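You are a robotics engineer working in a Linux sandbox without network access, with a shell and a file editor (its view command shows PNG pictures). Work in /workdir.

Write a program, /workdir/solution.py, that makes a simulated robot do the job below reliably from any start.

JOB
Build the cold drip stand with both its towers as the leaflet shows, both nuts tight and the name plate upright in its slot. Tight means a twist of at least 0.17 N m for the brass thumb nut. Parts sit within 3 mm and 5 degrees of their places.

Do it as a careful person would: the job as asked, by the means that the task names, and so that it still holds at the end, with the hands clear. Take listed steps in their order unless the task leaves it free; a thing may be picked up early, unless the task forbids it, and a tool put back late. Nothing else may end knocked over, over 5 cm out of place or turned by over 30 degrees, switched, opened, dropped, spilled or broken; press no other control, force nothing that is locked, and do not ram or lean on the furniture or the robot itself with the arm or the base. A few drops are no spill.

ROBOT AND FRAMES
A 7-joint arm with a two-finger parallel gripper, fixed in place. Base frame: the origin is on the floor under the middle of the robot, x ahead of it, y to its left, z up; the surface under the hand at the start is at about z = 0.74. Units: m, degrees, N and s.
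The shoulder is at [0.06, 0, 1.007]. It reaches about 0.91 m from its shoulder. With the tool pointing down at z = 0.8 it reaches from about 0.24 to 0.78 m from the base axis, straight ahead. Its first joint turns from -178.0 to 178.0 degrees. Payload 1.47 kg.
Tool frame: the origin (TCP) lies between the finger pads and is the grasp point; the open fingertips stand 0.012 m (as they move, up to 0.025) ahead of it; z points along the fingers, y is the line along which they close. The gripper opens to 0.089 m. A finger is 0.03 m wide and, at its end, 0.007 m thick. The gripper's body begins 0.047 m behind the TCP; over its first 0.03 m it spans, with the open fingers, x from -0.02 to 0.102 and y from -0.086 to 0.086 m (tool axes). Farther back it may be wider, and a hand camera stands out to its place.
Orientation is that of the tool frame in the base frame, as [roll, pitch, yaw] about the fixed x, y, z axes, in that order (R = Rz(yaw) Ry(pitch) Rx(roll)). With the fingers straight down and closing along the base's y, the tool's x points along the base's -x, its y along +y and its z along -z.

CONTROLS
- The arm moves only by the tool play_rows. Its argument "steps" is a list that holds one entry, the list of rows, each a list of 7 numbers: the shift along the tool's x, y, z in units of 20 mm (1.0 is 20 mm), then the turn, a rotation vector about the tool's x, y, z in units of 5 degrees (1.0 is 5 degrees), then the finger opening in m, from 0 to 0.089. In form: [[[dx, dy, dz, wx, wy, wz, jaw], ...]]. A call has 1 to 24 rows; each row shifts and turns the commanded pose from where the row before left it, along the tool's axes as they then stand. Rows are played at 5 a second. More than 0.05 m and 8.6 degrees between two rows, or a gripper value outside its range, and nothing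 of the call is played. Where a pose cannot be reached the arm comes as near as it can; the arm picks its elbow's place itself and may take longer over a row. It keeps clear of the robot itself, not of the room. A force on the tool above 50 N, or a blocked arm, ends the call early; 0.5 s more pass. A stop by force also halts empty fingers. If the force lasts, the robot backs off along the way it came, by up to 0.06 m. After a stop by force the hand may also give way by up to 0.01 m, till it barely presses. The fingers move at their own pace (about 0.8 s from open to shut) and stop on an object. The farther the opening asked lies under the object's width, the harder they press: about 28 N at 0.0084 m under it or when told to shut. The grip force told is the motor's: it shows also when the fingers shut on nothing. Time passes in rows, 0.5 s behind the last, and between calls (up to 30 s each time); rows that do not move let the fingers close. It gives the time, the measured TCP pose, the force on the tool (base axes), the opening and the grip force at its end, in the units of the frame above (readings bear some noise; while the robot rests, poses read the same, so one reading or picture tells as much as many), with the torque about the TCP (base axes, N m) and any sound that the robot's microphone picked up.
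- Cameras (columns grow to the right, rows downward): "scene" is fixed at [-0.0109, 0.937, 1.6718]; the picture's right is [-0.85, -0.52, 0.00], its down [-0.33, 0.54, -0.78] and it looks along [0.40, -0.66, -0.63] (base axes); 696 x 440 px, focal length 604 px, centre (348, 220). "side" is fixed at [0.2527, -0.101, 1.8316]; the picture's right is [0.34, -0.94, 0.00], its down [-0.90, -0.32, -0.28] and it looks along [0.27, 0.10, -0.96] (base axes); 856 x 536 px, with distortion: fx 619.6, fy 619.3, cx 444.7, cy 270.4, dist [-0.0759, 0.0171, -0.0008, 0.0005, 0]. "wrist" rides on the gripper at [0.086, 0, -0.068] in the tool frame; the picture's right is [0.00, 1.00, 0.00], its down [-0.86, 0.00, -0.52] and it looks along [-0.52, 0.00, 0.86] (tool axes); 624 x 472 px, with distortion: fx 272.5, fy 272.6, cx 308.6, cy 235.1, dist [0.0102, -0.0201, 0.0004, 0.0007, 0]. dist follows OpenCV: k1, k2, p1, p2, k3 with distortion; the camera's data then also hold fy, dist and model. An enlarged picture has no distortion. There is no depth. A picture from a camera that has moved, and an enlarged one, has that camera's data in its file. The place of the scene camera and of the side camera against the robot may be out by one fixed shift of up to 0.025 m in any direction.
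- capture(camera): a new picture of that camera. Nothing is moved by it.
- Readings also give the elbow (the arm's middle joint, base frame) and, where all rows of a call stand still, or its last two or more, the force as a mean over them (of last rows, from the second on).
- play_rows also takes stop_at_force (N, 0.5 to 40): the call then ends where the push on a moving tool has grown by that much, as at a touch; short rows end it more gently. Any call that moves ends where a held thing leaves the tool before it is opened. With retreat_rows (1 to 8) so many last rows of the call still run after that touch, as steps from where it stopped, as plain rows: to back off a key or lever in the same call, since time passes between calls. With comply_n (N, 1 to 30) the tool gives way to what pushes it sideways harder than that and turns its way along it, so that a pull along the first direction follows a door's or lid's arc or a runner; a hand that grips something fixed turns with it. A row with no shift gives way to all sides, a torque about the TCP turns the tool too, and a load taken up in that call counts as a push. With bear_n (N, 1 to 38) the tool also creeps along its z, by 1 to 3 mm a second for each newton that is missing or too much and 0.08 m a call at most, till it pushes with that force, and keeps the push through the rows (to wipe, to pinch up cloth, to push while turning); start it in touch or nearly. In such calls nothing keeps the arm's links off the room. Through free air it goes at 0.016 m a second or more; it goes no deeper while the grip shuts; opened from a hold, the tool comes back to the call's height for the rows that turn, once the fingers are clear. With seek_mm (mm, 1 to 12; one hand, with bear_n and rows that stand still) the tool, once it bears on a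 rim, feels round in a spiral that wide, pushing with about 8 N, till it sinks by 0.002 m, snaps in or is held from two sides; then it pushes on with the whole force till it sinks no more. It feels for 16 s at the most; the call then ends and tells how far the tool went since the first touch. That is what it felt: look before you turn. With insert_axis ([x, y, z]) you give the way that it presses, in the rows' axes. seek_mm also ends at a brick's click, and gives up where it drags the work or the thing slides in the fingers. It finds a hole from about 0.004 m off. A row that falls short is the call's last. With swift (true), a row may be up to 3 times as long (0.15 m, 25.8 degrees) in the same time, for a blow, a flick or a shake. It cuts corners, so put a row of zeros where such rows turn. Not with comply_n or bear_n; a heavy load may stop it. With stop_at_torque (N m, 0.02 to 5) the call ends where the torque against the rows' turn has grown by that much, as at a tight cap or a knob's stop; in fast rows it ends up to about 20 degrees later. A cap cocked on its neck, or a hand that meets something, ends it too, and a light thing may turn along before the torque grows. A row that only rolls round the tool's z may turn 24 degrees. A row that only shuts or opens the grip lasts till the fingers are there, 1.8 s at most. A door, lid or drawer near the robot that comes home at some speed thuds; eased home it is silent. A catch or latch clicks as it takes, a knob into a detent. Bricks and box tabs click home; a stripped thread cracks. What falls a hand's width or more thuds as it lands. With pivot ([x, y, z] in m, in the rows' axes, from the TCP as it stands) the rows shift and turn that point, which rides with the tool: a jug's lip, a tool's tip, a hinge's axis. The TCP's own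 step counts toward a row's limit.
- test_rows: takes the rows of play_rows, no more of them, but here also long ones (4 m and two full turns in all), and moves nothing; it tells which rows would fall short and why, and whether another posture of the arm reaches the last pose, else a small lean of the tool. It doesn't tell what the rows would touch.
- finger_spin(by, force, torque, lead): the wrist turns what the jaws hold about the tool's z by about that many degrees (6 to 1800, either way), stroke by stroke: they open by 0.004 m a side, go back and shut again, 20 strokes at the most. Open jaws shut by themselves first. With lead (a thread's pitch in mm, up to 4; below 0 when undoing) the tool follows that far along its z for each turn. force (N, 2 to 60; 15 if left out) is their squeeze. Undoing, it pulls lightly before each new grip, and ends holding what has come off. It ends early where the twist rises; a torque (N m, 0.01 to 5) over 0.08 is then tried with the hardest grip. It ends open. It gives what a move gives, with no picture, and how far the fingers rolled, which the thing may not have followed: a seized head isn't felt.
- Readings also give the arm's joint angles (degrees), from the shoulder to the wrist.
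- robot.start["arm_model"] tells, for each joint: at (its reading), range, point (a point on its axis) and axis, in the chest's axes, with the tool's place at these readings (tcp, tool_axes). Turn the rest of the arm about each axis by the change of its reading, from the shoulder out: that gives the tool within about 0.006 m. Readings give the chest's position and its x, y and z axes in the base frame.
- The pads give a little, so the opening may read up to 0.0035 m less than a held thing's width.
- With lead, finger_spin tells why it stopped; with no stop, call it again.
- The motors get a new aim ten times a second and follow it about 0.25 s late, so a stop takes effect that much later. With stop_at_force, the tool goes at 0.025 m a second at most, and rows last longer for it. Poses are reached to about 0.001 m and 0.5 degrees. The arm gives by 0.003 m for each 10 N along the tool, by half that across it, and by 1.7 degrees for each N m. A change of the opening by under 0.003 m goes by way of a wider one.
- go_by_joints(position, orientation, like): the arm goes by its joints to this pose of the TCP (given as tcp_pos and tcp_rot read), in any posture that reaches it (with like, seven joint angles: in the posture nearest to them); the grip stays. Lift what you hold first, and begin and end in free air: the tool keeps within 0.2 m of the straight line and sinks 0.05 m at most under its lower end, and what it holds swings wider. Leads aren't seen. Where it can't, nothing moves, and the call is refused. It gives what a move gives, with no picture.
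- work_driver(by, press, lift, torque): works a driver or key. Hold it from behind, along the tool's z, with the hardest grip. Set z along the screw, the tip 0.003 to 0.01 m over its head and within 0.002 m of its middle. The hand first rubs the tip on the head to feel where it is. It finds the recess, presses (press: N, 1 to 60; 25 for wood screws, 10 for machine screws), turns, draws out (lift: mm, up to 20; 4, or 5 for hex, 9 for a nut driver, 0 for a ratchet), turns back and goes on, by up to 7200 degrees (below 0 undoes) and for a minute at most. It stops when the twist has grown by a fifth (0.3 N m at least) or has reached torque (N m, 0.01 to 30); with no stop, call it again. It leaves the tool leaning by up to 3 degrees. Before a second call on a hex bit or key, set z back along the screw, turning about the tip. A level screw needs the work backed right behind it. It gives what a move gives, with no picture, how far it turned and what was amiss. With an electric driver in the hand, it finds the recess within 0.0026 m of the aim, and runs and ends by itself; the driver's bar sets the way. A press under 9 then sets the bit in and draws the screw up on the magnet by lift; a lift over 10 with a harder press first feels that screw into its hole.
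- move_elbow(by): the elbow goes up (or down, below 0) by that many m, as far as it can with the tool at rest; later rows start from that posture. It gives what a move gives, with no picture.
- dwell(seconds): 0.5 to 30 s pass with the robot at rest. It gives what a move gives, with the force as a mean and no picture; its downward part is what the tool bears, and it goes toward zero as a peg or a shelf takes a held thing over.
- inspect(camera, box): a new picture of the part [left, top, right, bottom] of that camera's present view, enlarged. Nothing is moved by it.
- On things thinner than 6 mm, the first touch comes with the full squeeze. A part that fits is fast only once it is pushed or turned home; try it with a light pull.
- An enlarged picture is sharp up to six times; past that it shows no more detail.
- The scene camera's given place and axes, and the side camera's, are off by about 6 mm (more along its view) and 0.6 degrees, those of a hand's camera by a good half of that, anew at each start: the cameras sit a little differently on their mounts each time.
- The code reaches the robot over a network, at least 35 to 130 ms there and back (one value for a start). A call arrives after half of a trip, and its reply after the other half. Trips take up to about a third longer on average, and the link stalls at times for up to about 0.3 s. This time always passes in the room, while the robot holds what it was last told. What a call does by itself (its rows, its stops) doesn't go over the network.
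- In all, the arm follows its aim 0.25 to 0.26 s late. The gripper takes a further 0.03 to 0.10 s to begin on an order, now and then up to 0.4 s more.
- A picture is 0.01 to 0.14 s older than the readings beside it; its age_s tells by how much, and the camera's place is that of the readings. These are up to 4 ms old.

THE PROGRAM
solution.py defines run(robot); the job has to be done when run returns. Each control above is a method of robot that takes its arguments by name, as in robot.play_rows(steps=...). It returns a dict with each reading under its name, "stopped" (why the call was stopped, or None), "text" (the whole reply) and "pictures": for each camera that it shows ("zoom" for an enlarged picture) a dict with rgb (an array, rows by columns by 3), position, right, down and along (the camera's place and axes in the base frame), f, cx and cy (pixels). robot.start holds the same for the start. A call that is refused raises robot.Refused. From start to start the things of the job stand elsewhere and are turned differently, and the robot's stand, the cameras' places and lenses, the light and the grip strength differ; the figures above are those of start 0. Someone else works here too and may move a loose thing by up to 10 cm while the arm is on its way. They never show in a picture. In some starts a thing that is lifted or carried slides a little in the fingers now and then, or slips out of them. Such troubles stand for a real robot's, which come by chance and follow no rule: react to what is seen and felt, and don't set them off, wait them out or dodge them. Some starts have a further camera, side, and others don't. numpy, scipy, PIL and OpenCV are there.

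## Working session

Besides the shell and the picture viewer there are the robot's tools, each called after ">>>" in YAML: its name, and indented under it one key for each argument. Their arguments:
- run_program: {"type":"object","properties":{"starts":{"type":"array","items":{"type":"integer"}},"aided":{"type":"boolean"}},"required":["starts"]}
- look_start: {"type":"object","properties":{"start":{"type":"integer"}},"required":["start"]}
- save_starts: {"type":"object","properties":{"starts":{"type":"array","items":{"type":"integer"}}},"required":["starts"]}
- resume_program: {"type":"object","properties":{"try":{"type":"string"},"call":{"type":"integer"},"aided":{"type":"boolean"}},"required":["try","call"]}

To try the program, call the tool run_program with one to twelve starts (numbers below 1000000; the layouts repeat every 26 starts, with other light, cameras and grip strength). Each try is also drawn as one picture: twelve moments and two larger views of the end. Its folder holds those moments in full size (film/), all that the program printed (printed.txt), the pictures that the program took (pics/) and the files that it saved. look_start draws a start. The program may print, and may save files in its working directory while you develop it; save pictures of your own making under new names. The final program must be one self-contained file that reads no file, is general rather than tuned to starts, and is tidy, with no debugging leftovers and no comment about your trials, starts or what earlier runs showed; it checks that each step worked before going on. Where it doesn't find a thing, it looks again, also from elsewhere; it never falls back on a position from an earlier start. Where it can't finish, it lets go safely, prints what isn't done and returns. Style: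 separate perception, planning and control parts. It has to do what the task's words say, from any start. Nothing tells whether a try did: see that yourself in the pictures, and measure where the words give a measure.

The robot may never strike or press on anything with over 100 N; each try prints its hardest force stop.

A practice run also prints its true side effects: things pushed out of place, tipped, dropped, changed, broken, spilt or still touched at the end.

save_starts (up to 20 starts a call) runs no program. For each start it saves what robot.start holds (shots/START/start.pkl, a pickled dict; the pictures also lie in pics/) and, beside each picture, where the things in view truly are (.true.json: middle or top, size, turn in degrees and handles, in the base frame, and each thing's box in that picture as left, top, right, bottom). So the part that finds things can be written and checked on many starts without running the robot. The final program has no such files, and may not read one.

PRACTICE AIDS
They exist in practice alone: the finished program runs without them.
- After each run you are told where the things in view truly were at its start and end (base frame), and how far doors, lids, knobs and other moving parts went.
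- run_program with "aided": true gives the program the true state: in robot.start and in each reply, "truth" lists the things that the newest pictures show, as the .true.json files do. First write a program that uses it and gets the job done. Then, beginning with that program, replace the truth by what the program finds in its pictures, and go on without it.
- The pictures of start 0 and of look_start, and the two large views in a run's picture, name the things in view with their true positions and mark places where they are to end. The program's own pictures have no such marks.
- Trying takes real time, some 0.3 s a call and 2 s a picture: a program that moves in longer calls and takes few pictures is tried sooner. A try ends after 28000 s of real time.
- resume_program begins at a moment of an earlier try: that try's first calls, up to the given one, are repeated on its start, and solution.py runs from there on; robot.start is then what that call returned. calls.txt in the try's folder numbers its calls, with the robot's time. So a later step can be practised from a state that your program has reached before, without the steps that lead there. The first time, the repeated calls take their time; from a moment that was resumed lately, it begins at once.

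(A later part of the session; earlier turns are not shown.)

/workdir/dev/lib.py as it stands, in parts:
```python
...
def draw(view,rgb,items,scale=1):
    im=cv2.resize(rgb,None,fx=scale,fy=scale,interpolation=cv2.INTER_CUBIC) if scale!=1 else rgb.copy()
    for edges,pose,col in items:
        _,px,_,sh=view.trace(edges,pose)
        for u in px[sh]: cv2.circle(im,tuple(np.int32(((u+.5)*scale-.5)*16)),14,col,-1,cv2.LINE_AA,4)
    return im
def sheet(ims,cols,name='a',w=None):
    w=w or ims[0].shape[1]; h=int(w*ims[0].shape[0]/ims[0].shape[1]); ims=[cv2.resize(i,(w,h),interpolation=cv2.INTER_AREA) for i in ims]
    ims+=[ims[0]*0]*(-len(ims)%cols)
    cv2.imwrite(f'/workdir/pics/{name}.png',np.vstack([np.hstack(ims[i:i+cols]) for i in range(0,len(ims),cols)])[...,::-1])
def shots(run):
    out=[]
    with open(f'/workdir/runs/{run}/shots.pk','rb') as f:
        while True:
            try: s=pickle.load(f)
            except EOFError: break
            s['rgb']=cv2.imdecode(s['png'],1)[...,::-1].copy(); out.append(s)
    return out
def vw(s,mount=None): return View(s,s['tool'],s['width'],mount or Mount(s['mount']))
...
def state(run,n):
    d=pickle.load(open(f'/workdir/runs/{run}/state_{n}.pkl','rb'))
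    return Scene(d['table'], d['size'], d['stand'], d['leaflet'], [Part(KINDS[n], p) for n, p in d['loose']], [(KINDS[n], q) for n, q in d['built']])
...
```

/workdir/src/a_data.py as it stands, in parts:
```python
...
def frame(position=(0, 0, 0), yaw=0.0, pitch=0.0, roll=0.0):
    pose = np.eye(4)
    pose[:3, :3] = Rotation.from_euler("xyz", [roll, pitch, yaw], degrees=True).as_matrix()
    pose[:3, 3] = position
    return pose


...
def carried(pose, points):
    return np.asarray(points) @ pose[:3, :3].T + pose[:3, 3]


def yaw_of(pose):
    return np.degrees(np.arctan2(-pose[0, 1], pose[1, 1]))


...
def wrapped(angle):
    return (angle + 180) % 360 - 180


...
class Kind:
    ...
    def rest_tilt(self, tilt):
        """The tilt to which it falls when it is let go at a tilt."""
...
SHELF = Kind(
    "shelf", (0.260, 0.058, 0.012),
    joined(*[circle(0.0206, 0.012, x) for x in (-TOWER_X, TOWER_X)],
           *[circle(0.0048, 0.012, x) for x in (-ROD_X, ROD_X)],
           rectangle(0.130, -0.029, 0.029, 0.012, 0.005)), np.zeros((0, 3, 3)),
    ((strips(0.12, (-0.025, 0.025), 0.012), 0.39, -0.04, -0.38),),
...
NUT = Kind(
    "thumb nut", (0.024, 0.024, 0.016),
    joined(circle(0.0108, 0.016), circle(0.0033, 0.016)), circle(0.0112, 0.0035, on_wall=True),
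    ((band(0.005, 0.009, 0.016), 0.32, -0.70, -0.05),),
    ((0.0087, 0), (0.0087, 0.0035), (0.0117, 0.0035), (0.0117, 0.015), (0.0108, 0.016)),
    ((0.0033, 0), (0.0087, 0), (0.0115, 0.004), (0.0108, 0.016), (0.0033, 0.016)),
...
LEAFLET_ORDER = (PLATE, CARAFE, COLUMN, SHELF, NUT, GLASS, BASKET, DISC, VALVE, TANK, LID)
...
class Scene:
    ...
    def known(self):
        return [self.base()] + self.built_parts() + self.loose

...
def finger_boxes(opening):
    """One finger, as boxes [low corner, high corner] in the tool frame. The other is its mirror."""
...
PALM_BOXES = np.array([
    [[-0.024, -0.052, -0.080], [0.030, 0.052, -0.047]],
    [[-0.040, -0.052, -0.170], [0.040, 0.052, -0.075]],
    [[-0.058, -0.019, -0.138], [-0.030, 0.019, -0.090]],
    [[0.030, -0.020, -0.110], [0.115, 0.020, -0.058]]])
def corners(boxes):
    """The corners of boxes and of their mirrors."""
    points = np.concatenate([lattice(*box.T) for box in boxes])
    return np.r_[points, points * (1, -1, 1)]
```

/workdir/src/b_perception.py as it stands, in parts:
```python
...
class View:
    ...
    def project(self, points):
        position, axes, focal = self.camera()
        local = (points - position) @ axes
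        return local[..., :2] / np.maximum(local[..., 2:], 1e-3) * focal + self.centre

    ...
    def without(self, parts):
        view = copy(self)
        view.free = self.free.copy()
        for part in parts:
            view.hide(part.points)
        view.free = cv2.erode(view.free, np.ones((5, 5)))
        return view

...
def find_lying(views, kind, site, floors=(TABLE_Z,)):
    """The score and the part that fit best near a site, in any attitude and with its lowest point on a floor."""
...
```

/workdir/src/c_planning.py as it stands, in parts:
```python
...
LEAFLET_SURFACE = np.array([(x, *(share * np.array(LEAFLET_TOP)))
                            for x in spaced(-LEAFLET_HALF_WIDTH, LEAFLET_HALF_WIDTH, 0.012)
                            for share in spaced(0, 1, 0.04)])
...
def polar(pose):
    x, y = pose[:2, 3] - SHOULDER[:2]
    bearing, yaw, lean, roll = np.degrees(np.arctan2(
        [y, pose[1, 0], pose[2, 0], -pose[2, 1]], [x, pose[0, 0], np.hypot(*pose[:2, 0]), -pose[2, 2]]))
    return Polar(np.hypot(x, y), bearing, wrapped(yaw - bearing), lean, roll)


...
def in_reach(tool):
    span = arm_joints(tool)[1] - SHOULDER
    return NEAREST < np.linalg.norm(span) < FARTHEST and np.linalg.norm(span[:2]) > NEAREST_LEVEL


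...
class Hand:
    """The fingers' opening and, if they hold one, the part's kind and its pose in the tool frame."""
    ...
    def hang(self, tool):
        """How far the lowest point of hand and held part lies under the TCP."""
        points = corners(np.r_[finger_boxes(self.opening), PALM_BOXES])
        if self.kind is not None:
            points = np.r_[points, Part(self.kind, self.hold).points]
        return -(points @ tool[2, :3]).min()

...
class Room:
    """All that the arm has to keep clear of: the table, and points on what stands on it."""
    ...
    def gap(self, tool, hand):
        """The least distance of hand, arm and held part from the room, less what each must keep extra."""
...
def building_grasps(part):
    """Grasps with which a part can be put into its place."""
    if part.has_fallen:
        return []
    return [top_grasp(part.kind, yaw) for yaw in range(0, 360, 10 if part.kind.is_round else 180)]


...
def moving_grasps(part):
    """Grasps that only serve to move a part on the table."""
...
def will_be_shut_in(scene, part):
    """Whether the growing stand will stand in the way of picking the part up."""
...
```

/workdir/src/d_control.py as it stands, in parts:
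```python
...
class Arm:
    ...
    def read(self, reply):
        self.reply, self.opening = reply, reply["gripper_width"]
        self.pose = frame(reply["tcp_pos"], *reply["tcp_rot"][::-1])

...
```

```bash
cd /workdir && cat > dev/p21.py <<'E'
exec(open('/workdir/dev/lib.py').read())
S=shots('021_start8')
sc=state('021_start8',5)
sh=[p for p in sc.loose if p.kind is SHELF][0]
print(sh.pose[:3,3], yaw_of(sh.pose))
up=state('021_start8','up'); p=[p for p in up.loose if p.kind is SHELF][0]; print(p.pose[:3,3], yaw_of(p.pose))
ims=[]
for i in (57,58,59):
    v=vw(S[i]); items=[(SHELF.outline,sh.pose,(255,0,0))] if i==57 else []
    ims.append(draw(v,S[i]['rgb'],items))
ims.append(S[68]['rgb'])
sheet(ims,2,w=700)
E
python3 dev/p21.py
```

```text
Traceback (most recent call last):
  File "/workdir/dev/p21.py", line 4, in <module>
    sh=[p for p in sc.loose if p.kind is SHELF][0]
       ~~~~~~~~~~~~~~~~~~~~~~~~~~~~~~~~~~~~~~~~^^^
IndexError: list index out of range
```

View /workdir/pics/a.png

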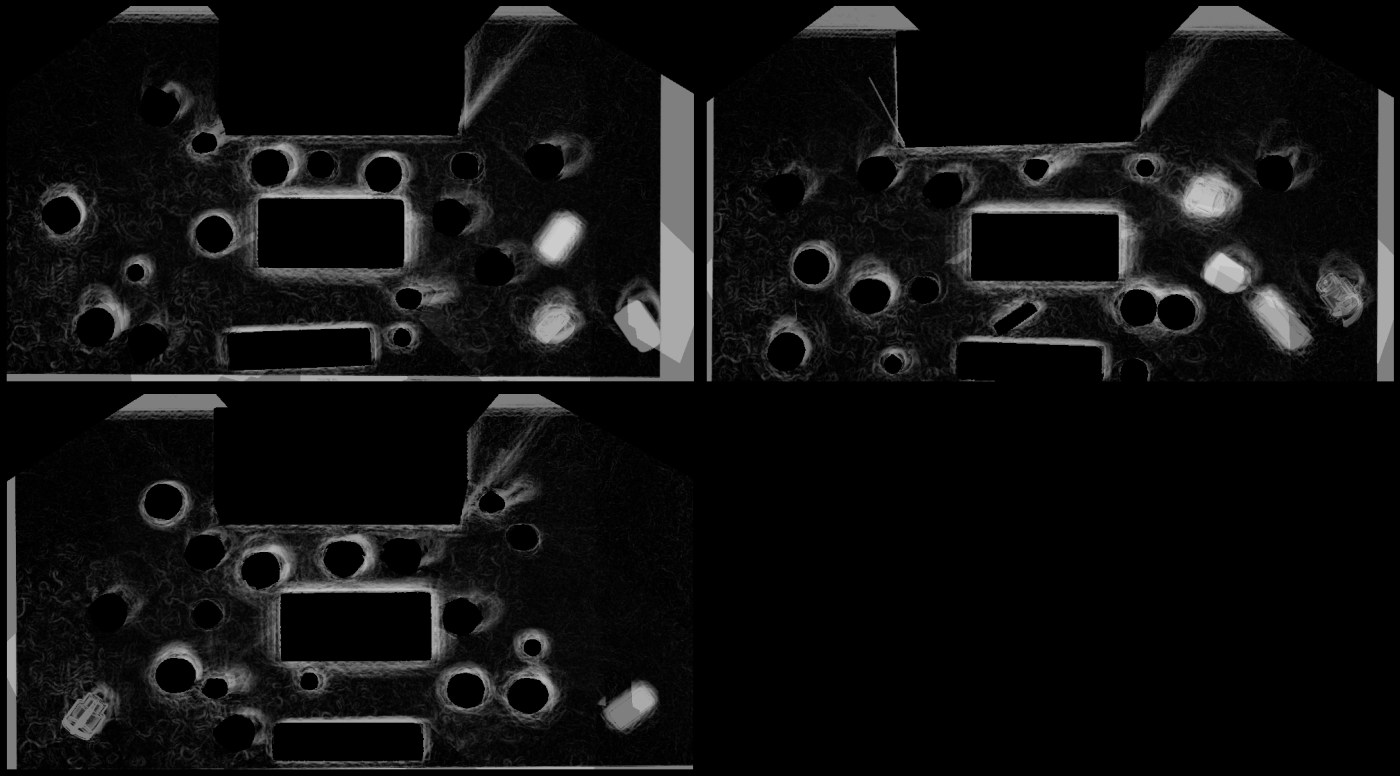

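```bash
cd /workdir && sed -i "s/state('021_start8',5)/state('021_start8',4)/" dev/p21.py && python3 dev/p21.py
```

```text
[0.25 0.23 0.74] 135.33600330757073
[0.25 0.23 0.74] -44.63848114013673
```

View /workdir/pics/a.png

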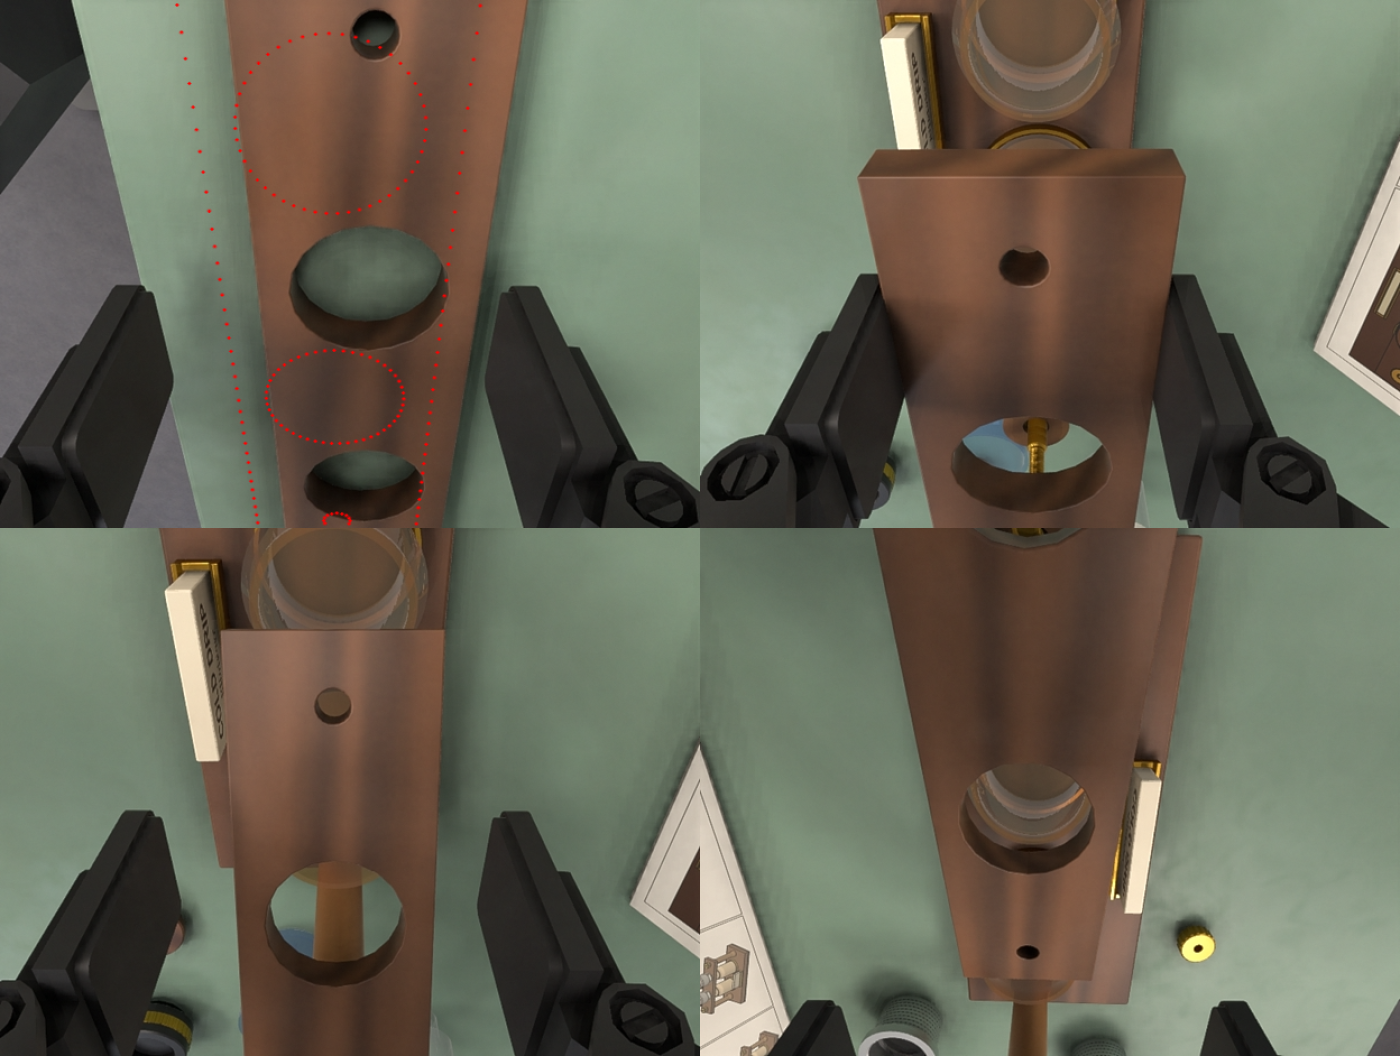

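```bash
cd /workdir && cat > dev/sc.py <<'E'
import sys,re,glob,collections
D=collections.defaultdict(list); H=collections.defaultdict(list); Z=collections.defaultdict(list)
for pat in sys.argv[1:]:
  for f in sorted(glob.glob(f'/workdir/runs/{pat}*/printed.txt')):
    kind=None
    for l in open(f):
        if l.startswith('== step'): kind=' '.join(l.split(' t ')[0].split()[3:])
        m=re.match(r'\s+locate (.*?) \[.*shift (\S+) score (\S+) colour (\S+)',l)
        if m: D[m[1]+('*' if m[4]=='0.0' else '')].append((float(m[3]),float(m[2]),float(m[4])))
        m=re.match(r'\s+hold (\S+)',l)
        if m: H[kind].append(float(m[1]))
        m=re.match(r'\s+seat (.*?) \[.*scores (\S+) (\S+)',l)
        if m: Z[m[1]].append(max(float(m[2]),float(m[3])))
for k,v in sorted(D.items()):
    v.sort(); print('%-16s n%d'%(k,len(v)),' '.join('%.2f(%.0f,%.1f)'%x for x in v[:7]),'| med %.2f'%v[len(v)//2][0],'maxshift %.1f'%max(x[1] for x in v if x[0]>.55) if v[-1][0]>.55 else '')
for n,X in (('hold',H),('seat',Z)):
  for k,v in sorted(X.items()):
    v.sort(); print(n,'%-16s n%d'%(k,len(v)),v[:6],'med',v[len(v)//2])
E
python3 dev/sc.py 017 018 019 021
```

```text
brew glass       n31 0.52(0,0.6) 0.56(1,0.8) 0.67(1,0.6) 0.67(1,1.4) 0.67(2,1.0) 0.68(0,1.5) 0.68(4,1.4) | med 0.74 maxshift 3.5
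brew glass*      n1 0.70(1,0.0) | med 0.70 maxshift 1.0
carafe           n33 0.62(1,1.0) 0.62(1,0.9) 0.64(1,0.6) 0.65(1,0.6) 0.66(0,0.7) 0.69(1,1.1) 0.70(1,0.8) | med 0.73 maxshift 2.1
carafe*          n2 0.80(1,0.0) 0.85(1,0.0) | med 0.85 maxshift 1.2
column           n38 0.42(8,1.0) 0.86(1,0.9) 0.87(1,1.2) 0.88(1,0.7) 0.88(1,0.5) 0.89(0,0.5) 0.89(1,0.8) | med 0.93 maxshift 1.5
column*          n6 0.39(2,0.0) 0.67(1,0.0) 0.70(0,0.0) 0.71(11,0.0) 0.76(0,0.0) 0.81(13,0.0) | med 0.71 maxshift 12.7
drip valve       n17 0.05(9,3.9) 0.87(1,1.8) 0.88(2,0.5) 0.90(1,0.5) 0.90(1,0.4) 0.90(1,0.6) 0.90(1,0.4) | med 0.91 maxshift 2.0
drip valve*      n1 0.78(3,0.0) | med 0.78 maxshift 2.7
filter basket    n25 0.87(1,1.1) 0.87(1,0.9) 0.89(1,1.0) 0.90(0,0.8) 0.90(0,1.0) 0.90(1,1.2) 0.91(1,0.9) | med 0.93 maxshift 1.2
filter basket*   n3 0.64(1,0.0) 0.73(0,0.0) 0.73(0,0.0) | med 0.73 maxshift 0.7
name plate       n16 0.89(1,0.3) 0.91(1,0.3) 0.96(0,0.3) 0.96(0,0.7) 0.96(1,0.3) 0.97(1,0.2) 0.98(0,0.4) | med 0.99 maxshift 1.5
shelf            n12 0.36(10,0.9) 0.94(0,0.5) 0.94(0,0.6) 0.94(1,0.8) 0.95(0,0.7) 0.95(0,0.6) 0.95(0,0.8) | med 0.95 maxshift 0.9
spreader disc    n23 0.24(4,0.8) 0.25(4,0.8) 0.25(11,1.0) 0.26(12,1.0) 0.28(5,1.0) 0.75(1,0.4) 0.80(1,0.4) | med 0.83 maxshift 1.7
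tank lid         n23 0.59(10,0.7) 0.88(0,0.4) 0.88(1,0.3) 0.88(1,0.3) 0.89(1,1.3) 0.89(1,0.4) 0.89(1,0.6) | med 0.90 maxshift 10.0
tank lid*        n1 0.62(2,0.0) | med 0.62 maxshift 2.1
thumb nut        n35 0.29(7,1.6) 0.38(0,1.7) 0.82(1,1.1) 0.82(1,0.7) 0.82(1,0.8) 0.84(1,0.2) 0.85(0,0.6) | med 0.89 maxshift 1.5
thumb nut*       n13 0.03(10,0.0) 0.20(7,0.0) 0.22(7,0.0) 0.23(7,0.0) 0.26(4,0.0) 0.26(6,0.0) 0.26(8,0.0) | med 0.26 
water tank       n19 0.10(10,3.8) 0.57(0,0.6) 0.64(1,0.4) 0.74(0,1.1) 0.75(1,0.3) 0.76(1,1.0) 0.77(1,0.2) | med 0.79 maxshift 1.5
water tank*      n1 0.67(0,0.0) | med 0.67 maxshift 0.5
hold brew glass       n39 [0.63, 0.65, 0.65, 0.66, 0.67, 0.67] med 0.69
hold carafe           n27 [0.47, 0.52, 0.53, 0.54, 0.55, 0.55] med 0.62
hold column           n40 [0.54, 0.65, 0.65, 0.66, 0.67, 0.68] med 0.8
hold drip valve       n12 [0.8, 0.81, 0.81, 0.81, 0.85, 0.85] med 0.85
hold filter basket    n39 [0.74, 0.74, 0.74, 0.76, 0.79, 0.79] med 0.85
hold name plate       n14 [0.83, 0.85, 0.86, 0.87, 0.88, 0.89] med 0.93
hold shelf            n12 [0.45, 0.75, 0.79, 0.79, 0.8, 0.8] med 0.81
hold spreader disc    n13 [0.51, 0.52, 0.54, 0.54, 0.56, 0.57] med 0.58
hold tank lid         n12 [0.5, 0.79, 0.8, 0.81, 0.82, 0.82] med 0.83
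hold thumb nut        n25 [0.26, 0.28, 0.32, 0.33, 0.77, 0.81] med 0.85
hold water tank       n12 [0.56, 0.62, 0.62, 0.67, 0.67, 0.69] med 0.69
seat brew glass       n15 [0.75, 0.76, 0.78, 0.79, 0.82, 0.84] med 0.87
seat carafe           n27 [0.68, 0.68, 0.68, 0.69, 0.69, 0.7] med 0.73
seat column           n26 [0.57, 0.58, 0.59, 0.59, 0.59, 0.59] med 0.65
seat drip valve       n12 [0.85, 0.87, 0.89, 0.9, 0.92, 0.92] med 0.93
seat filter basket    n15 [0.85, 0.85, 0.85, 0.86, 0.86, 0.87] med 0.88
seat name plate       n14 [0.96, 0.99, 0.99, 0.99, 0.99, 0.99] med 0.99
seat shelf            n12 [0.28, 0.83, 0.84, 0.84, 0.84, 0.85] med 0.85
seat spreader disc    n12 [0.5, 0.51, 0.52, 0.52, 0.53, 0.53] med 0.53
seat tank lid         n12 [0.85, 0.88, 0.88, 0.89, 0.9, 0.9] med 0.91
seat thumb nut        n21 [0.78, 0.8, 0.83, 0.83, 0.84, 0.84] med 0.89
seat water tank       n12 [0.75, 0.76, 0.77, 0.77, 0.81, 0.81] med 0.82
```

```bash
cd /workdir && cat >> dev/lib.py <<'E'
def plan_view(sc,tools=(),name=None,scale=800):
    T=np.linalg.inv(sc.table); im=np.full((int(.8*scale),int(1.35*scale),3),255,np.uint8)
    px=lambda p:np.int32((carried(T,p)[...,:2]*(1,-1)+(.675,.4))*scale)
    h=np.array(sc.table_size)/2; cv2.polylines(im,[px(carried(sc.table,[(-h[0],-h[1],0),(h[0],-h[1],0),(h[0],h[1],0),(-h[0],h[1],0)]))],True,(0,120,0))
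    for p in sc.known():
        cv2.polylines(im,[cv2.convexHull(px(p.points))],True,(0,0,0)); cv2.putText(im,p.kind.name.split()[-1][:6],tuple(px(p.middle)-(15,0)),0,.35,(0,0,200))
    cv2.polylines(im,[cv2.convexHull(px(carried(sc.leaflet,LEAFLET_SURFACE)))],True,(150,150,150))
    for tool,o in tools:
        for b in list(finger_boxes(o))+list(PALM_BOXES):
            for pts in np.split(corners([b]),2): cv2.polylines(im,[cv2.convexHull(px(carried(tool,pts)))],True,(255,0,0))
    if name: cv2.imwrite(f'/workdir/pics/{name}.png',im[...,::-1])
    return im
E
cat > dev/p22.py <<'E'
exec(open('/workdir/dev/lib.py').read())
sc=state('021_start15',5)
sh=[p for p in sc.loose if p.kind is SHELF][0]
room=Room(sc.without(sh)); T=[]
for g in building_grasps(sh)+moving_grasps(sh):
    tool=g.tool(sh); print(np.array(polar(tool)), '%.4f'%room.gap(tool,Hand(g.opening)), in_reach(tool), Hand(g.opening).hang(tool)-(tool[2,3]-.74))
g=building_grasps(sh)[0]
plan_view(sc,[(g.tool(sh),g.opening)],'a')
print(will_be_shut_in(state('021_start15','up'),[p for p in state('021_start15','up').loose if p.kind is SHELF][0]))
E
python3 dev/p22.py
```

```text
[  0.41  37.42 -80.25   0.    -0.  ] 0.0000 True -0.005395552315619438
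[ 0.41 37.42 99.75  0.   -0.  ] 0.0000 True -0.005395552315619438
[  0.41  37.42 -80.25   0.    -0.  ] 0.0000 True -0.005395552315619438
[ 0.41 37.42 99.75  0.   -0.  ] 0.0000 True -0.005395552315619438
[  0.41  37.52 -80.35  10.    -0.  ] 0.0000 True -0.005336370122686767
[ 0.41 37.32 99.85 10.   -0.  ] 0.0000 True -0.005336370122686767
[  0.41  37.32 -80.15 -10.    -0.  ] 0.0000 True -0.005336370122686767
[  0.41  37.52  99.65 -10.    -0.  ] 0.0000 True -0.005336370122686767
[  0.41  37.64 -80.47  20.    -0.  ] 0.0000 True -0.005160621764873113
[ 0.41 37.19 99.98 20.   -0.  ] 0.0000 True -0.005160621764873113
[  0.41  37.19 -80.02 -20.    -0.  ] 0.0000 True -0.005160621764873113
[  0.41  37.64  99.53 -20.    -0.  ] 0.0000 True -0.005160621764873113
[  0.41  37.81 -80.64  30.    -0.  ] 0.0001 True -0.004873647267097724
[  0.41  37.03 100.14  30.    -0.  ] 0.0000 True -0.004873647267097724
[  0.41  37.03 -79.86 -30.    -0.  ] 0.0000 True -0.004873647267097724
[  0.41  37.81  99.36 -30.    -0.  ] 0.0001 True -0.004873647267097724
[  0.41  37.99 -80.82  38.    -0.  ] 0.0005 True -0.004569737115945705
[  0.41  36.85 100.32  38.    -0.  ] 0.0000 True -0.004569737115945705
[  0.41  38.15 -80.98  44.    -0.  ] 0.0005 True -0.0043022258249265505
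[  0.41  36.69 100.48  44.    -0.  ] 0.0000 True -0.0043022258249265505
[  0.41  38.34 -81.17  50.    -0.  ] 0.0005 True -0.004004012761365867
[  0.41  36.5  100.67  50.    -0.  ] 0.0000 True -0.004004012761365867
[  0.41  38.64 -81.47  55.    -0.  ] 0.0005 True -0.0037343970148121172
[  0.41  36.2  100.97  55.    -0.  ] 0.0000 True -0.0037343970148121172
False
```

View /workdir/pics/a.png

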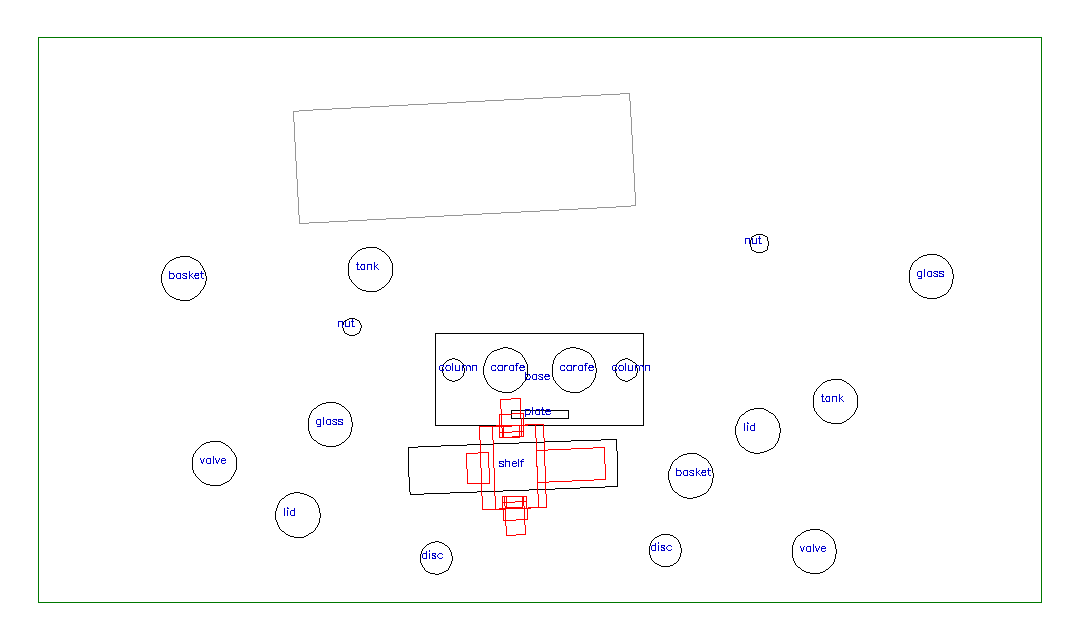

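```bash
cd /workdir && grep -l "slipped out" runs/01[5-9]*/printed.txt runs/02*/printed.txt | while read f; do echo "## $f"; grep -B5 "slipped out" $f | grep -v "shot\|^--" | cut -c1-150; done | head -90; cat > dev/p23.py <<'E'
exec(open('/workdir/dev/lib.py').read())
import os
for r in sorted(glob.glob('/workdir/runs/0*/state_0.pkl')):
    run=r.split('/')[-2]
    try: sc=state(run,0)
    except Exception as e: continue
    for p in sc.loose:
        if p.kind is SHELF: q=np.linalg.inv(sc.stand)@p.pose; print(run,(q[:2,3]*1000).round(),round(wrapped(2*yaw_of(q))/2),end=' | ')
E
python3 dev/p23.py
```

```text
## runs/015_start1/printed.txt
    locate carafe [469.9 582.8] shift 1.2 score 0.72 colour 1.0
   pick        t192 n2 [468.8 582.6 845.2] err [-0.6  0.5  0.3] F [-0.5, -0.5, 0.3] w 72.6/0 J3 1 J7 1  
   feel_toward t195 n11 [468.6 581.2 791.3] err [-0.8 -0.9  0.4] F [0.0, 0.3, -0.1] w 72.6/0 J3 1 J7 0  
   set_jaw     t196 n1 [468.6 580.8 791.7] err [-0.6 -1.   0.7] F [1.1, -0.2, 0.5] w 55.2/28 J3 1 J7 0  
   rise        t198 n6 [468.4 581.2 858.5] err [-0.7 -0.4  0.9] F [-0.6, -0.7, 0.1] w 44.5/0 J3 1 J7 0  
Looking again: the carafe slipped out of the fingers.
   pick        t493 n2 [287.9 360.  810.7] err [ 0.7 -0.9 -0.9] F [-0.4, 0.2, 0.1] w 72.5/0 J3 36 J7 -73  
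   feel_toward t494 n3 [287.8 361.4 797.2] err [ 0.6  0.5 -0.9] F [-0.3, -0.2, -1.6] w 72.5/0 J3 35 J7 -71  
   set_jaw     t495 n1 [287.8 361.2 797.1] err [ 0.4  0.2 -0.8] F [0.4, -0.1, 0.1] w 56.1/28 J3 36 J7 -72  
   rise        t497 n3 [286.2 361.1 823. ] err [-1.3  0.  -0.7] F [-0.7, 0.2, -1.7] w 56.1/28 J3 38 J7 -75  
   travel      t500 n24 [407.3 267.1 879.6] err [-110.   240.  -119.5] F [3.2, -2.6, 0.8] w 44.4/0 J3 28 J7 -82 stopped in row 11: the held thing left
Looking again: the filter basket slipped out of the fingers.
## runs/017_start11/printed.txt
    locate drip valve [304.1 545.2] shift 2.0 score 0.88 colour 0.5
   pick        t929 n2 [303.5 545.1 792.7] err [-0.6 -0.1 -0.2] F [0.4, 0.1, -0.3] w 72.1/0 J3 16 J7 113  
   feel_toward t930 n5 [303.6 544.9 772.6] err [-0.5 -0.3 -0. ] F [0.2, -0.7, 0.3] w 72.1/0 J3 15 J7 113  
   set_jaw     t932 n1 [303.6 544.7 772.4] err [-0.4 -0.4 -0.2] F [0.7, 0.5, 0.2] w 55.7/24 J3 15 J7 113  
   rise        t933 n4 [303.1 544.9 807.6] err [-0.8 -0.2  0.7] F [-0.1, -0.3, -0.7] w 45.7/1 J3 16 J7 113  
Looking again: the drip valve slipped out of the fingers.
## runs/021_start11/printed.txt
    locate brew glass [ 782.3 -217. ] shift 0.5 score 0.83 colour 0.4
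   pick        t101 n2 [ 779.7 -218.2  837. ] err [-0.2  0.1  0.1] F [0.6, 0.5, -0.1] w 72.2/0 J3 -37 J7 100  
   feel_toward t104 n8 [ 780.  -218.1  794.5] err [0.1 0.2 0.4] F [-0.3, 0.3, -0.5] w 72.2/0 J3 -35 J7 98  
   set_jaw     t105 n1 [ 780.  -218.   794.4] err [0.1 0.2 0. ] F [0.0, 0.3, -0.2] w 55.4/23 J3 -35 J7 98  
   rise        t106 n5 [ 780.  -218.5  850.4] err [ 0.  -0.4 -0.7] F [0.9, 0.7, 0.2] w 43.9/0 J3 -36 J7 101  
MISHAP the brew glass slipped out of the fingers
## runs/021_start5/printed.txt
    locate brew glass [725.8  75.4] shift 0.4 score 0.70 colour 1.7
   pick        t1669 n2 [725.2  75.8 831.9] err [-0.6  0.4 -0. ] F [0.1, 1.0, 0.0] w 72.3/0 J3 -17 J7 -6  
   feel_toward t1671 n6 [726.5  75.3 798.7] err [ 0.7 -0.1  1.1] F [-0.4, 0.5, 0.5] w 72.3/0 J3 -16 J7 -6  
   set_jaw     t1672 n1 [726.4  75.3 798. ] err [ 0.1 -0.  -0.3] F [0.9, -0.6, 0.4] w 56.0/22 J3 -16 J7 -6  
   rise        t1674 n5 [725.5  75.2 847.4] err [-0.8 -0.1  0.9] F [0.4, -0.1, 0.7] w 44.1/0 J3 -16 J7 -6  
Looking again: the brew glass slipped out of the fingers.
013_start0 [  12. -132.] -7 | 013_start1 [ -62. -155.] 11 | 013_start2 [  84. -216.] 6 | 015_start1 [ -62. -155.] 11 | 015_start3 [-126. -234.] 0 | 015_start4 [  55. -224.] -4 | 015_start5 [-337. -245.] 5 | 015_start6 [  -9. -179.] 11 | 015_start7 [ -36. -220.] 3 | 017_start10 [ -63. -206.] -4 | 017_start11 [ -28. -234.] -2 | 017_start12 [ -10. -156.] -14 | 017_start14 [-139. -231.] 4 | 017_start15 [ -34. -121.] 2 | 017_start5 [-337. -245.] 5 | 017_start8 [ -17. -230.] 0 | 017_start9 [ -58. -230.] 2 | 021_start10 [ -63. -206.] -5 | 021_start11 [ -28. -233.] -3 | 021_start15 [ -34. -121.] 2 | 021_start5 [-337. -245.] 4 | 021_start8 [ -17. -230.] 0 | 021_start9 [ -57. -230.] 2 | 
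```

```bash
cd /workdir && for r in 021_start9 021_start10 021_start5; do echo "## $r"; grep -n "LAID thumb\|lying thumb\|locate thumb.*colour 0.0\|move thumb" runs/$r/printed.txt | cut -c1-150 | head -12; done; cat > dev/p24.py <<'E'
exec(open('/workdir/dev/lib.py').read())
import re
ims=[]
for run in ('021_start9','021_start10','021_start5'):
    S=shots(run); last=None; n=0
    for l in open(f'/workdir/runs/{run}/printed.txt'):
        if l.startswith('   shot'): last=int(l.split()[1])
        m=re.match(r'\s+lying thumb nut \[(.*?)\].*? (0\.\d\d)/',l)
        if m and n<40 and float(m[2])>.42:
            site=np.array(m[1].split(),float)/1000; print(run,last,site,m[2])
            row=[]
            for i in (last-2,last-1,last):
                u=vw(S[i]).project(site); row.append(cv2.resize(cv2.getRectSubPix(S[i]['rgb'],(80,80),tuple(u)),(160,160),interpolation=cv2.INTER_CUBIC))
            ims.append(np.hstack(row)); n+=1
sheet(ims[:24],3)
E
python3 dev/p24.py
```

```text
## 021_start9
96:LAID thumb nut [ 367.04 -242.22  751.7 ] tilt 90
210:    lying thumb nut [ 296.2 -304.6  752.3] bottom -0.4 0.53/99 0.46/88 0.45/82 0.45/88 0.43/89 0.42/97 0.40/81 0.38/83
223:    lying thumb nut [654.4 -57.7 750.9] bottom -0.9 0.36/91 0.33/91 0.31/89 0.26/95 0.24/90 0.23/91 0.21/91 0.19/84
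236:    lying thumb nut [ 273.6 -335.1  751.8] bottom -0.6 0.77/96 0.69/94 0.54/96 0.51/92 0.47/31 0.43/33 0.39/92 0.24/22
550:  move thumb nut [ 280. -340.  753.] tilt 96 [   0.39  -57.79 -157.7   -28.     -0.  ] -> [  0.4  -55.5  -92.58  52.    -0.  ]
554:    locate thumb nut [ 271.1 -344.4] shift 10.1 score 0.03 colour 0.0
612:    lying thumb nut [ 367.4 -245.   752.5] bottom -0.1 0.52/146 0.51/135 0.51/54 0.50/46 0.49/44 0.49/43 0.47/126 0.46/5
615:  move thumb nut [ 370. -248.  759.] tilt 146 [  0.39 -38.4  -11.21  30.    -0.  ] -> [  0.37 -36.68 -90.83  30.    -0.  ]
619:    locate thumb nut [ 371.7 -253.8] shift 5.4 score 0.49 colour 0.0
676:    lying thumb nut [ 365.2 -247.4  753. ] bottom -0.5 0.52/128 0.52/45 0.50/56 0.49/133 0.48/135 0.47/41 0.46/144 0.44/17
679:  move thumb nut [ 370. -251.  758.] tilt 128 [  0.39 -39.02  -1.07  30.    -0.  ] -> [  0.37 -36.64 -90.87  30.    -0.  ]
683:    locate thumb nut [ 369.9 -254.6] shift 3.1 score 0.38 colour 0.0
## 021_start10
94:LAID thumb nut [ 408.9  -230.52  751.29] tilt 90
163:    lying thumb nut [349.8 -90.5 752.3] bottom 1.1 0.43/30 0.41/24 0.41/9 0.39/85 0.37/81 0.35/92 0.35/88 0.33/87
186:    lying thumb nut [ 591.5 -344.2  752.7] bottom 0.2 0.35/74 0.34/74 0.33/89 0.31/92 0.30/101 0.29/99 0.26/91 0.22/84
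198:    lying thumb nut [505.3 -79.7 752.1] bottom -0.1 0.47/83 0.46/99 0.45/93 0.45/90 0.42/93 0.41/88 0.39/97 0.35/88
210:    lying thumb nut [ 406.7 -232.5  752. ] bottom -0.0 0.52/53 0.51/40 0.49/138 0.48/140 0.47/133 0.46/133 0.46/5 0.44/139
411:  move thumb nut [213. -67. 740.] tilt 0 [  0.17 -22.87  44.31 -20.    -0.  ] -> [  0.32 -56.65  43.95 -20.    -0.  ]
446:  move thumb nut [ 400. -231.  747.] tilt 53 [  0.42 -33.59  21.23 -28.    -0.  ] -> [  0.43 -37.05  91.68  24.75  -0.  ]
452:    locate thumb nut [ 406.7 -234.7] shift 7.2 score 0.20 colour 0.0
514:    lying thumb nut [ 406.7 -232.5  751.7] bottom 0.0 0.51/40 0.50/39 0.48/41 0.48/59 0.47/50 0.46/133 0.46/141 0.45/145
517:  move thumb nut [ 402. -230.  746.] tilt 40 [  0.42 -33.77   6.78 -28.    -0.  ] -> [  0.43 -36.58  91.21  12.31  -0.  ]
521:    locate thumb nut [ 407.1 -232.9] shift 5.7 score 0.26 colour 0.0
583:    lying thumb nut [ 406.7 -232.7  752.1] bottom 0.1 0.52/53 0.50/54 0.49/141 0.49/37 0.48/40 0.46/137 0.45/132 0.44/128
## 021_start5
107:LAID thumb nut [316.81 316.25 751.45] tilt 90
171:    lying thumb nut [318.3 317.2 748.8] bottom -1.3 0.55/16 0.53/25 0.52/12 0.51/23 0.50/11 0.49/9 0.49/37 0.45/11
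273:    lying thumb nut [317.8 316.6 749. ] bottom -1.0 0.54/16 0.53/24 0.51/25 0.50/18 0.49/24 0.49/20 0.48/11 0.47/5
567:    lying thumb nut [611.6  35.4 751.3] bottom -0.4 0.39/90 0.37/96 0.37/93 0.34/90 0.32/88 0.30/92 0.26/95 0.23/94
591:    lying thumb nut [342.4 423.2 750.8] bottom -0.4 0.49/29 0.48/19 0.47/20 0.46/40 0.45/132 0.44/8 0.43/20 0.41/141
695:  move thumb nut [346. 424. 744.] tilt 29 [  0.51  56.71 129.73 -28.    -0.  ] -> [ 0.52 58.08 90.6   0.51 -0.  ]
698:    locate thumb nut [341.2 423.6] shift 5.0 score 0.42 colour 0.0
758:    lying thumb nut [335.9 429.5 748.4] bottom 0.0 0.88/3 0.88/7 0.87/6 0.87/2 0.87/3 0.87/1 0.86/1 0.86/7
021_start9 32 [ 0.3  -0.3   0.75] 0.53
021_start9 38 [ 0.27 -0.34  0.75] 0.77
021_start9 101 [ 0.37 -0.24  0.75] 0.52
021_start9 116 [ 0.37 -0.25  0.75] 0.52
021_start9 131 [ 0.36 -0.25  0.75] 0.51
021_start9 146 [ 0.36 -0.25  0.75] 0.51
021_start9 161 [ 0.36 -0.25  0.75] 0.51
021_start10 28 [ 0.35 -0.09  0.75] 0.43
021_start10 34 [ 0.51 -0.08  0.75] 0.47
021_start10 37 [ 0.41 -0.23  0.75] 0.52
021_start10 79 [ 0.41 -0.23  0.75] 0.51
021_start10 94 [ 0.41 -0.23  0.75] 0.52
021_start10 110 [ 0.41 -0.23  0.75] 0.52
021_start10 125 [ 0.41 -0.23  0.75] 0.53
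021_start10 140 [ 0.41 -0.23  0.75] 0.50
021_start5 28 [0.32 0.32 0.75] 0.55
021_start5 49 [0.32 0.32 0.75] 0.54
021_start5 100 [0.34 0.42 0.75] 0.49
021_start5 147 [0.34 0.43 0.75] 0.88
```

View /workdir/pics/a.png

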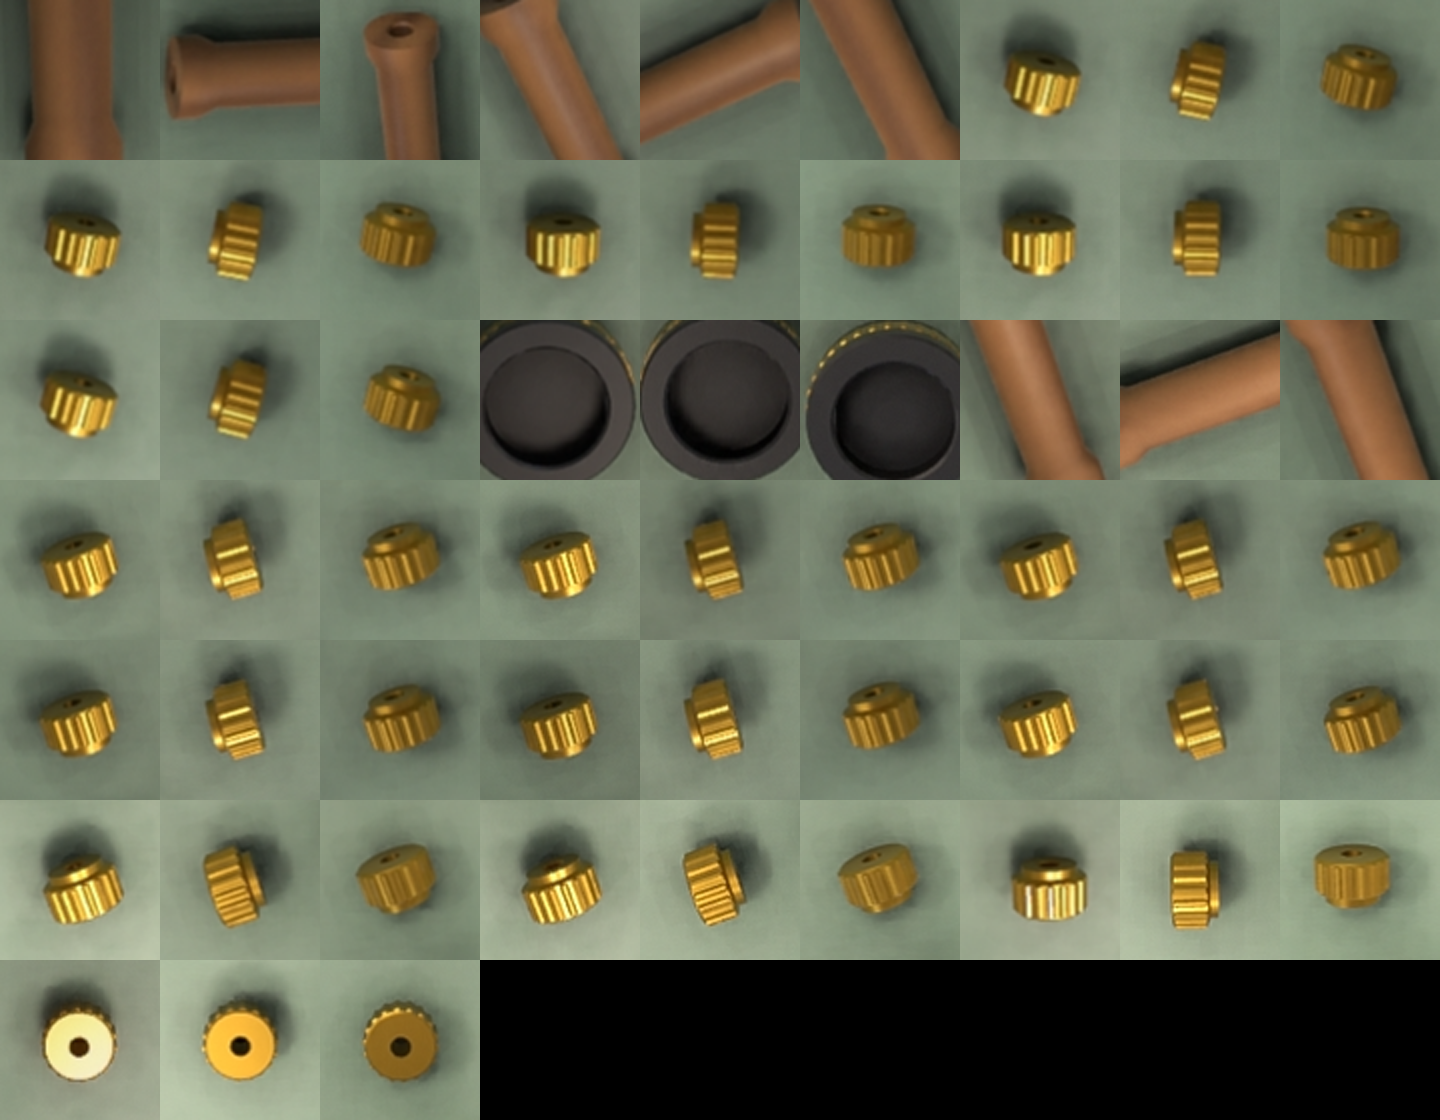

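```bash
cd /workdir && cat > dev/p25.py <<'E'
exec(open('/workdir/dev/lib.py').read())
for k in LEAFLET_ORDER:
    if k.is_round: print(k.name, sorted({k.rest_tilt(t) for t in range(0,181,3)}))
attitudes=lambda kind:[frame(yaw=y,pitch=90) for y in range(0,360,6)]
ims=[]
for run,last,site in (('021_start9',101,(.367,-.245,.75)),('021_start10',37,(.407,-.2325,.75)),('021_start5',28,(.318,.317,.75)),('021_start5',100,(.342,.423,.75))):
    S=shots(run); V=[vw(S[i]) for i in (last-2,last-1,last)]
    s,p=find_lying(V,NUT,np.array(site))
    for i,v in zip((last-2,last-1,last),V):
        u=v.project(p.middle); im=draw(v,S[i]['rgb'],[(NUT.contour,p.pose,(255,0,0))],5)
        ims.append(cv2.getRectSubPix(im,(340,340),tuple(u*5)))
sheet(ims,4)
E
python3 dev/p25.py
```

```text
carafe [0, np.int64(90), np.int64(180)]
column [0, np.int64(90), np.int64(180)]
thumb nut [0, np.int64(53), np.int64(90), np.int64(180)]
brew glass [0, np.int64(90), np.int64(180)]
filter basket [0, np.int64(83), np.int64(180)]
spreader disc [0, np.int64(138), np.int64(180)]
drip valve [0, np.int64(90), np.int64(180)]
water tank [0, np.int64(38), np.int64(90), np.int64(180)]
tank lid [0, np.int64(90), np.int64(151), np.int64(180)]
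    lying thumb nut [ 368.1 -244.2  751.9] bottom -0.0 0.59/87 0.55/86 0.48/86 0.37/85 0.33/90 0.31/85 0.24/95 0.21/92
    lying thumb nut [ 408.  -230.1  751.7] bottom -0.3 0.57/93 0.51/90 0.41/91 0.41/87 0.35/82 0.35/90 0.34/89 0.30/92
    lying thumb nut [316.2 317.8 752.2] bottom 0.2 0.59/86 0.58/86 0.45/95 0.40/85 0.35/88 0.32/89 0.29/91 0.27/91
    lying thumb nut [339.4 421.9 753.2] bottom 1.5 0.69/90 0.68/90 0.39/89 0.38/89 0.36/91 0.35/92 0.33/85 0.30/90
```

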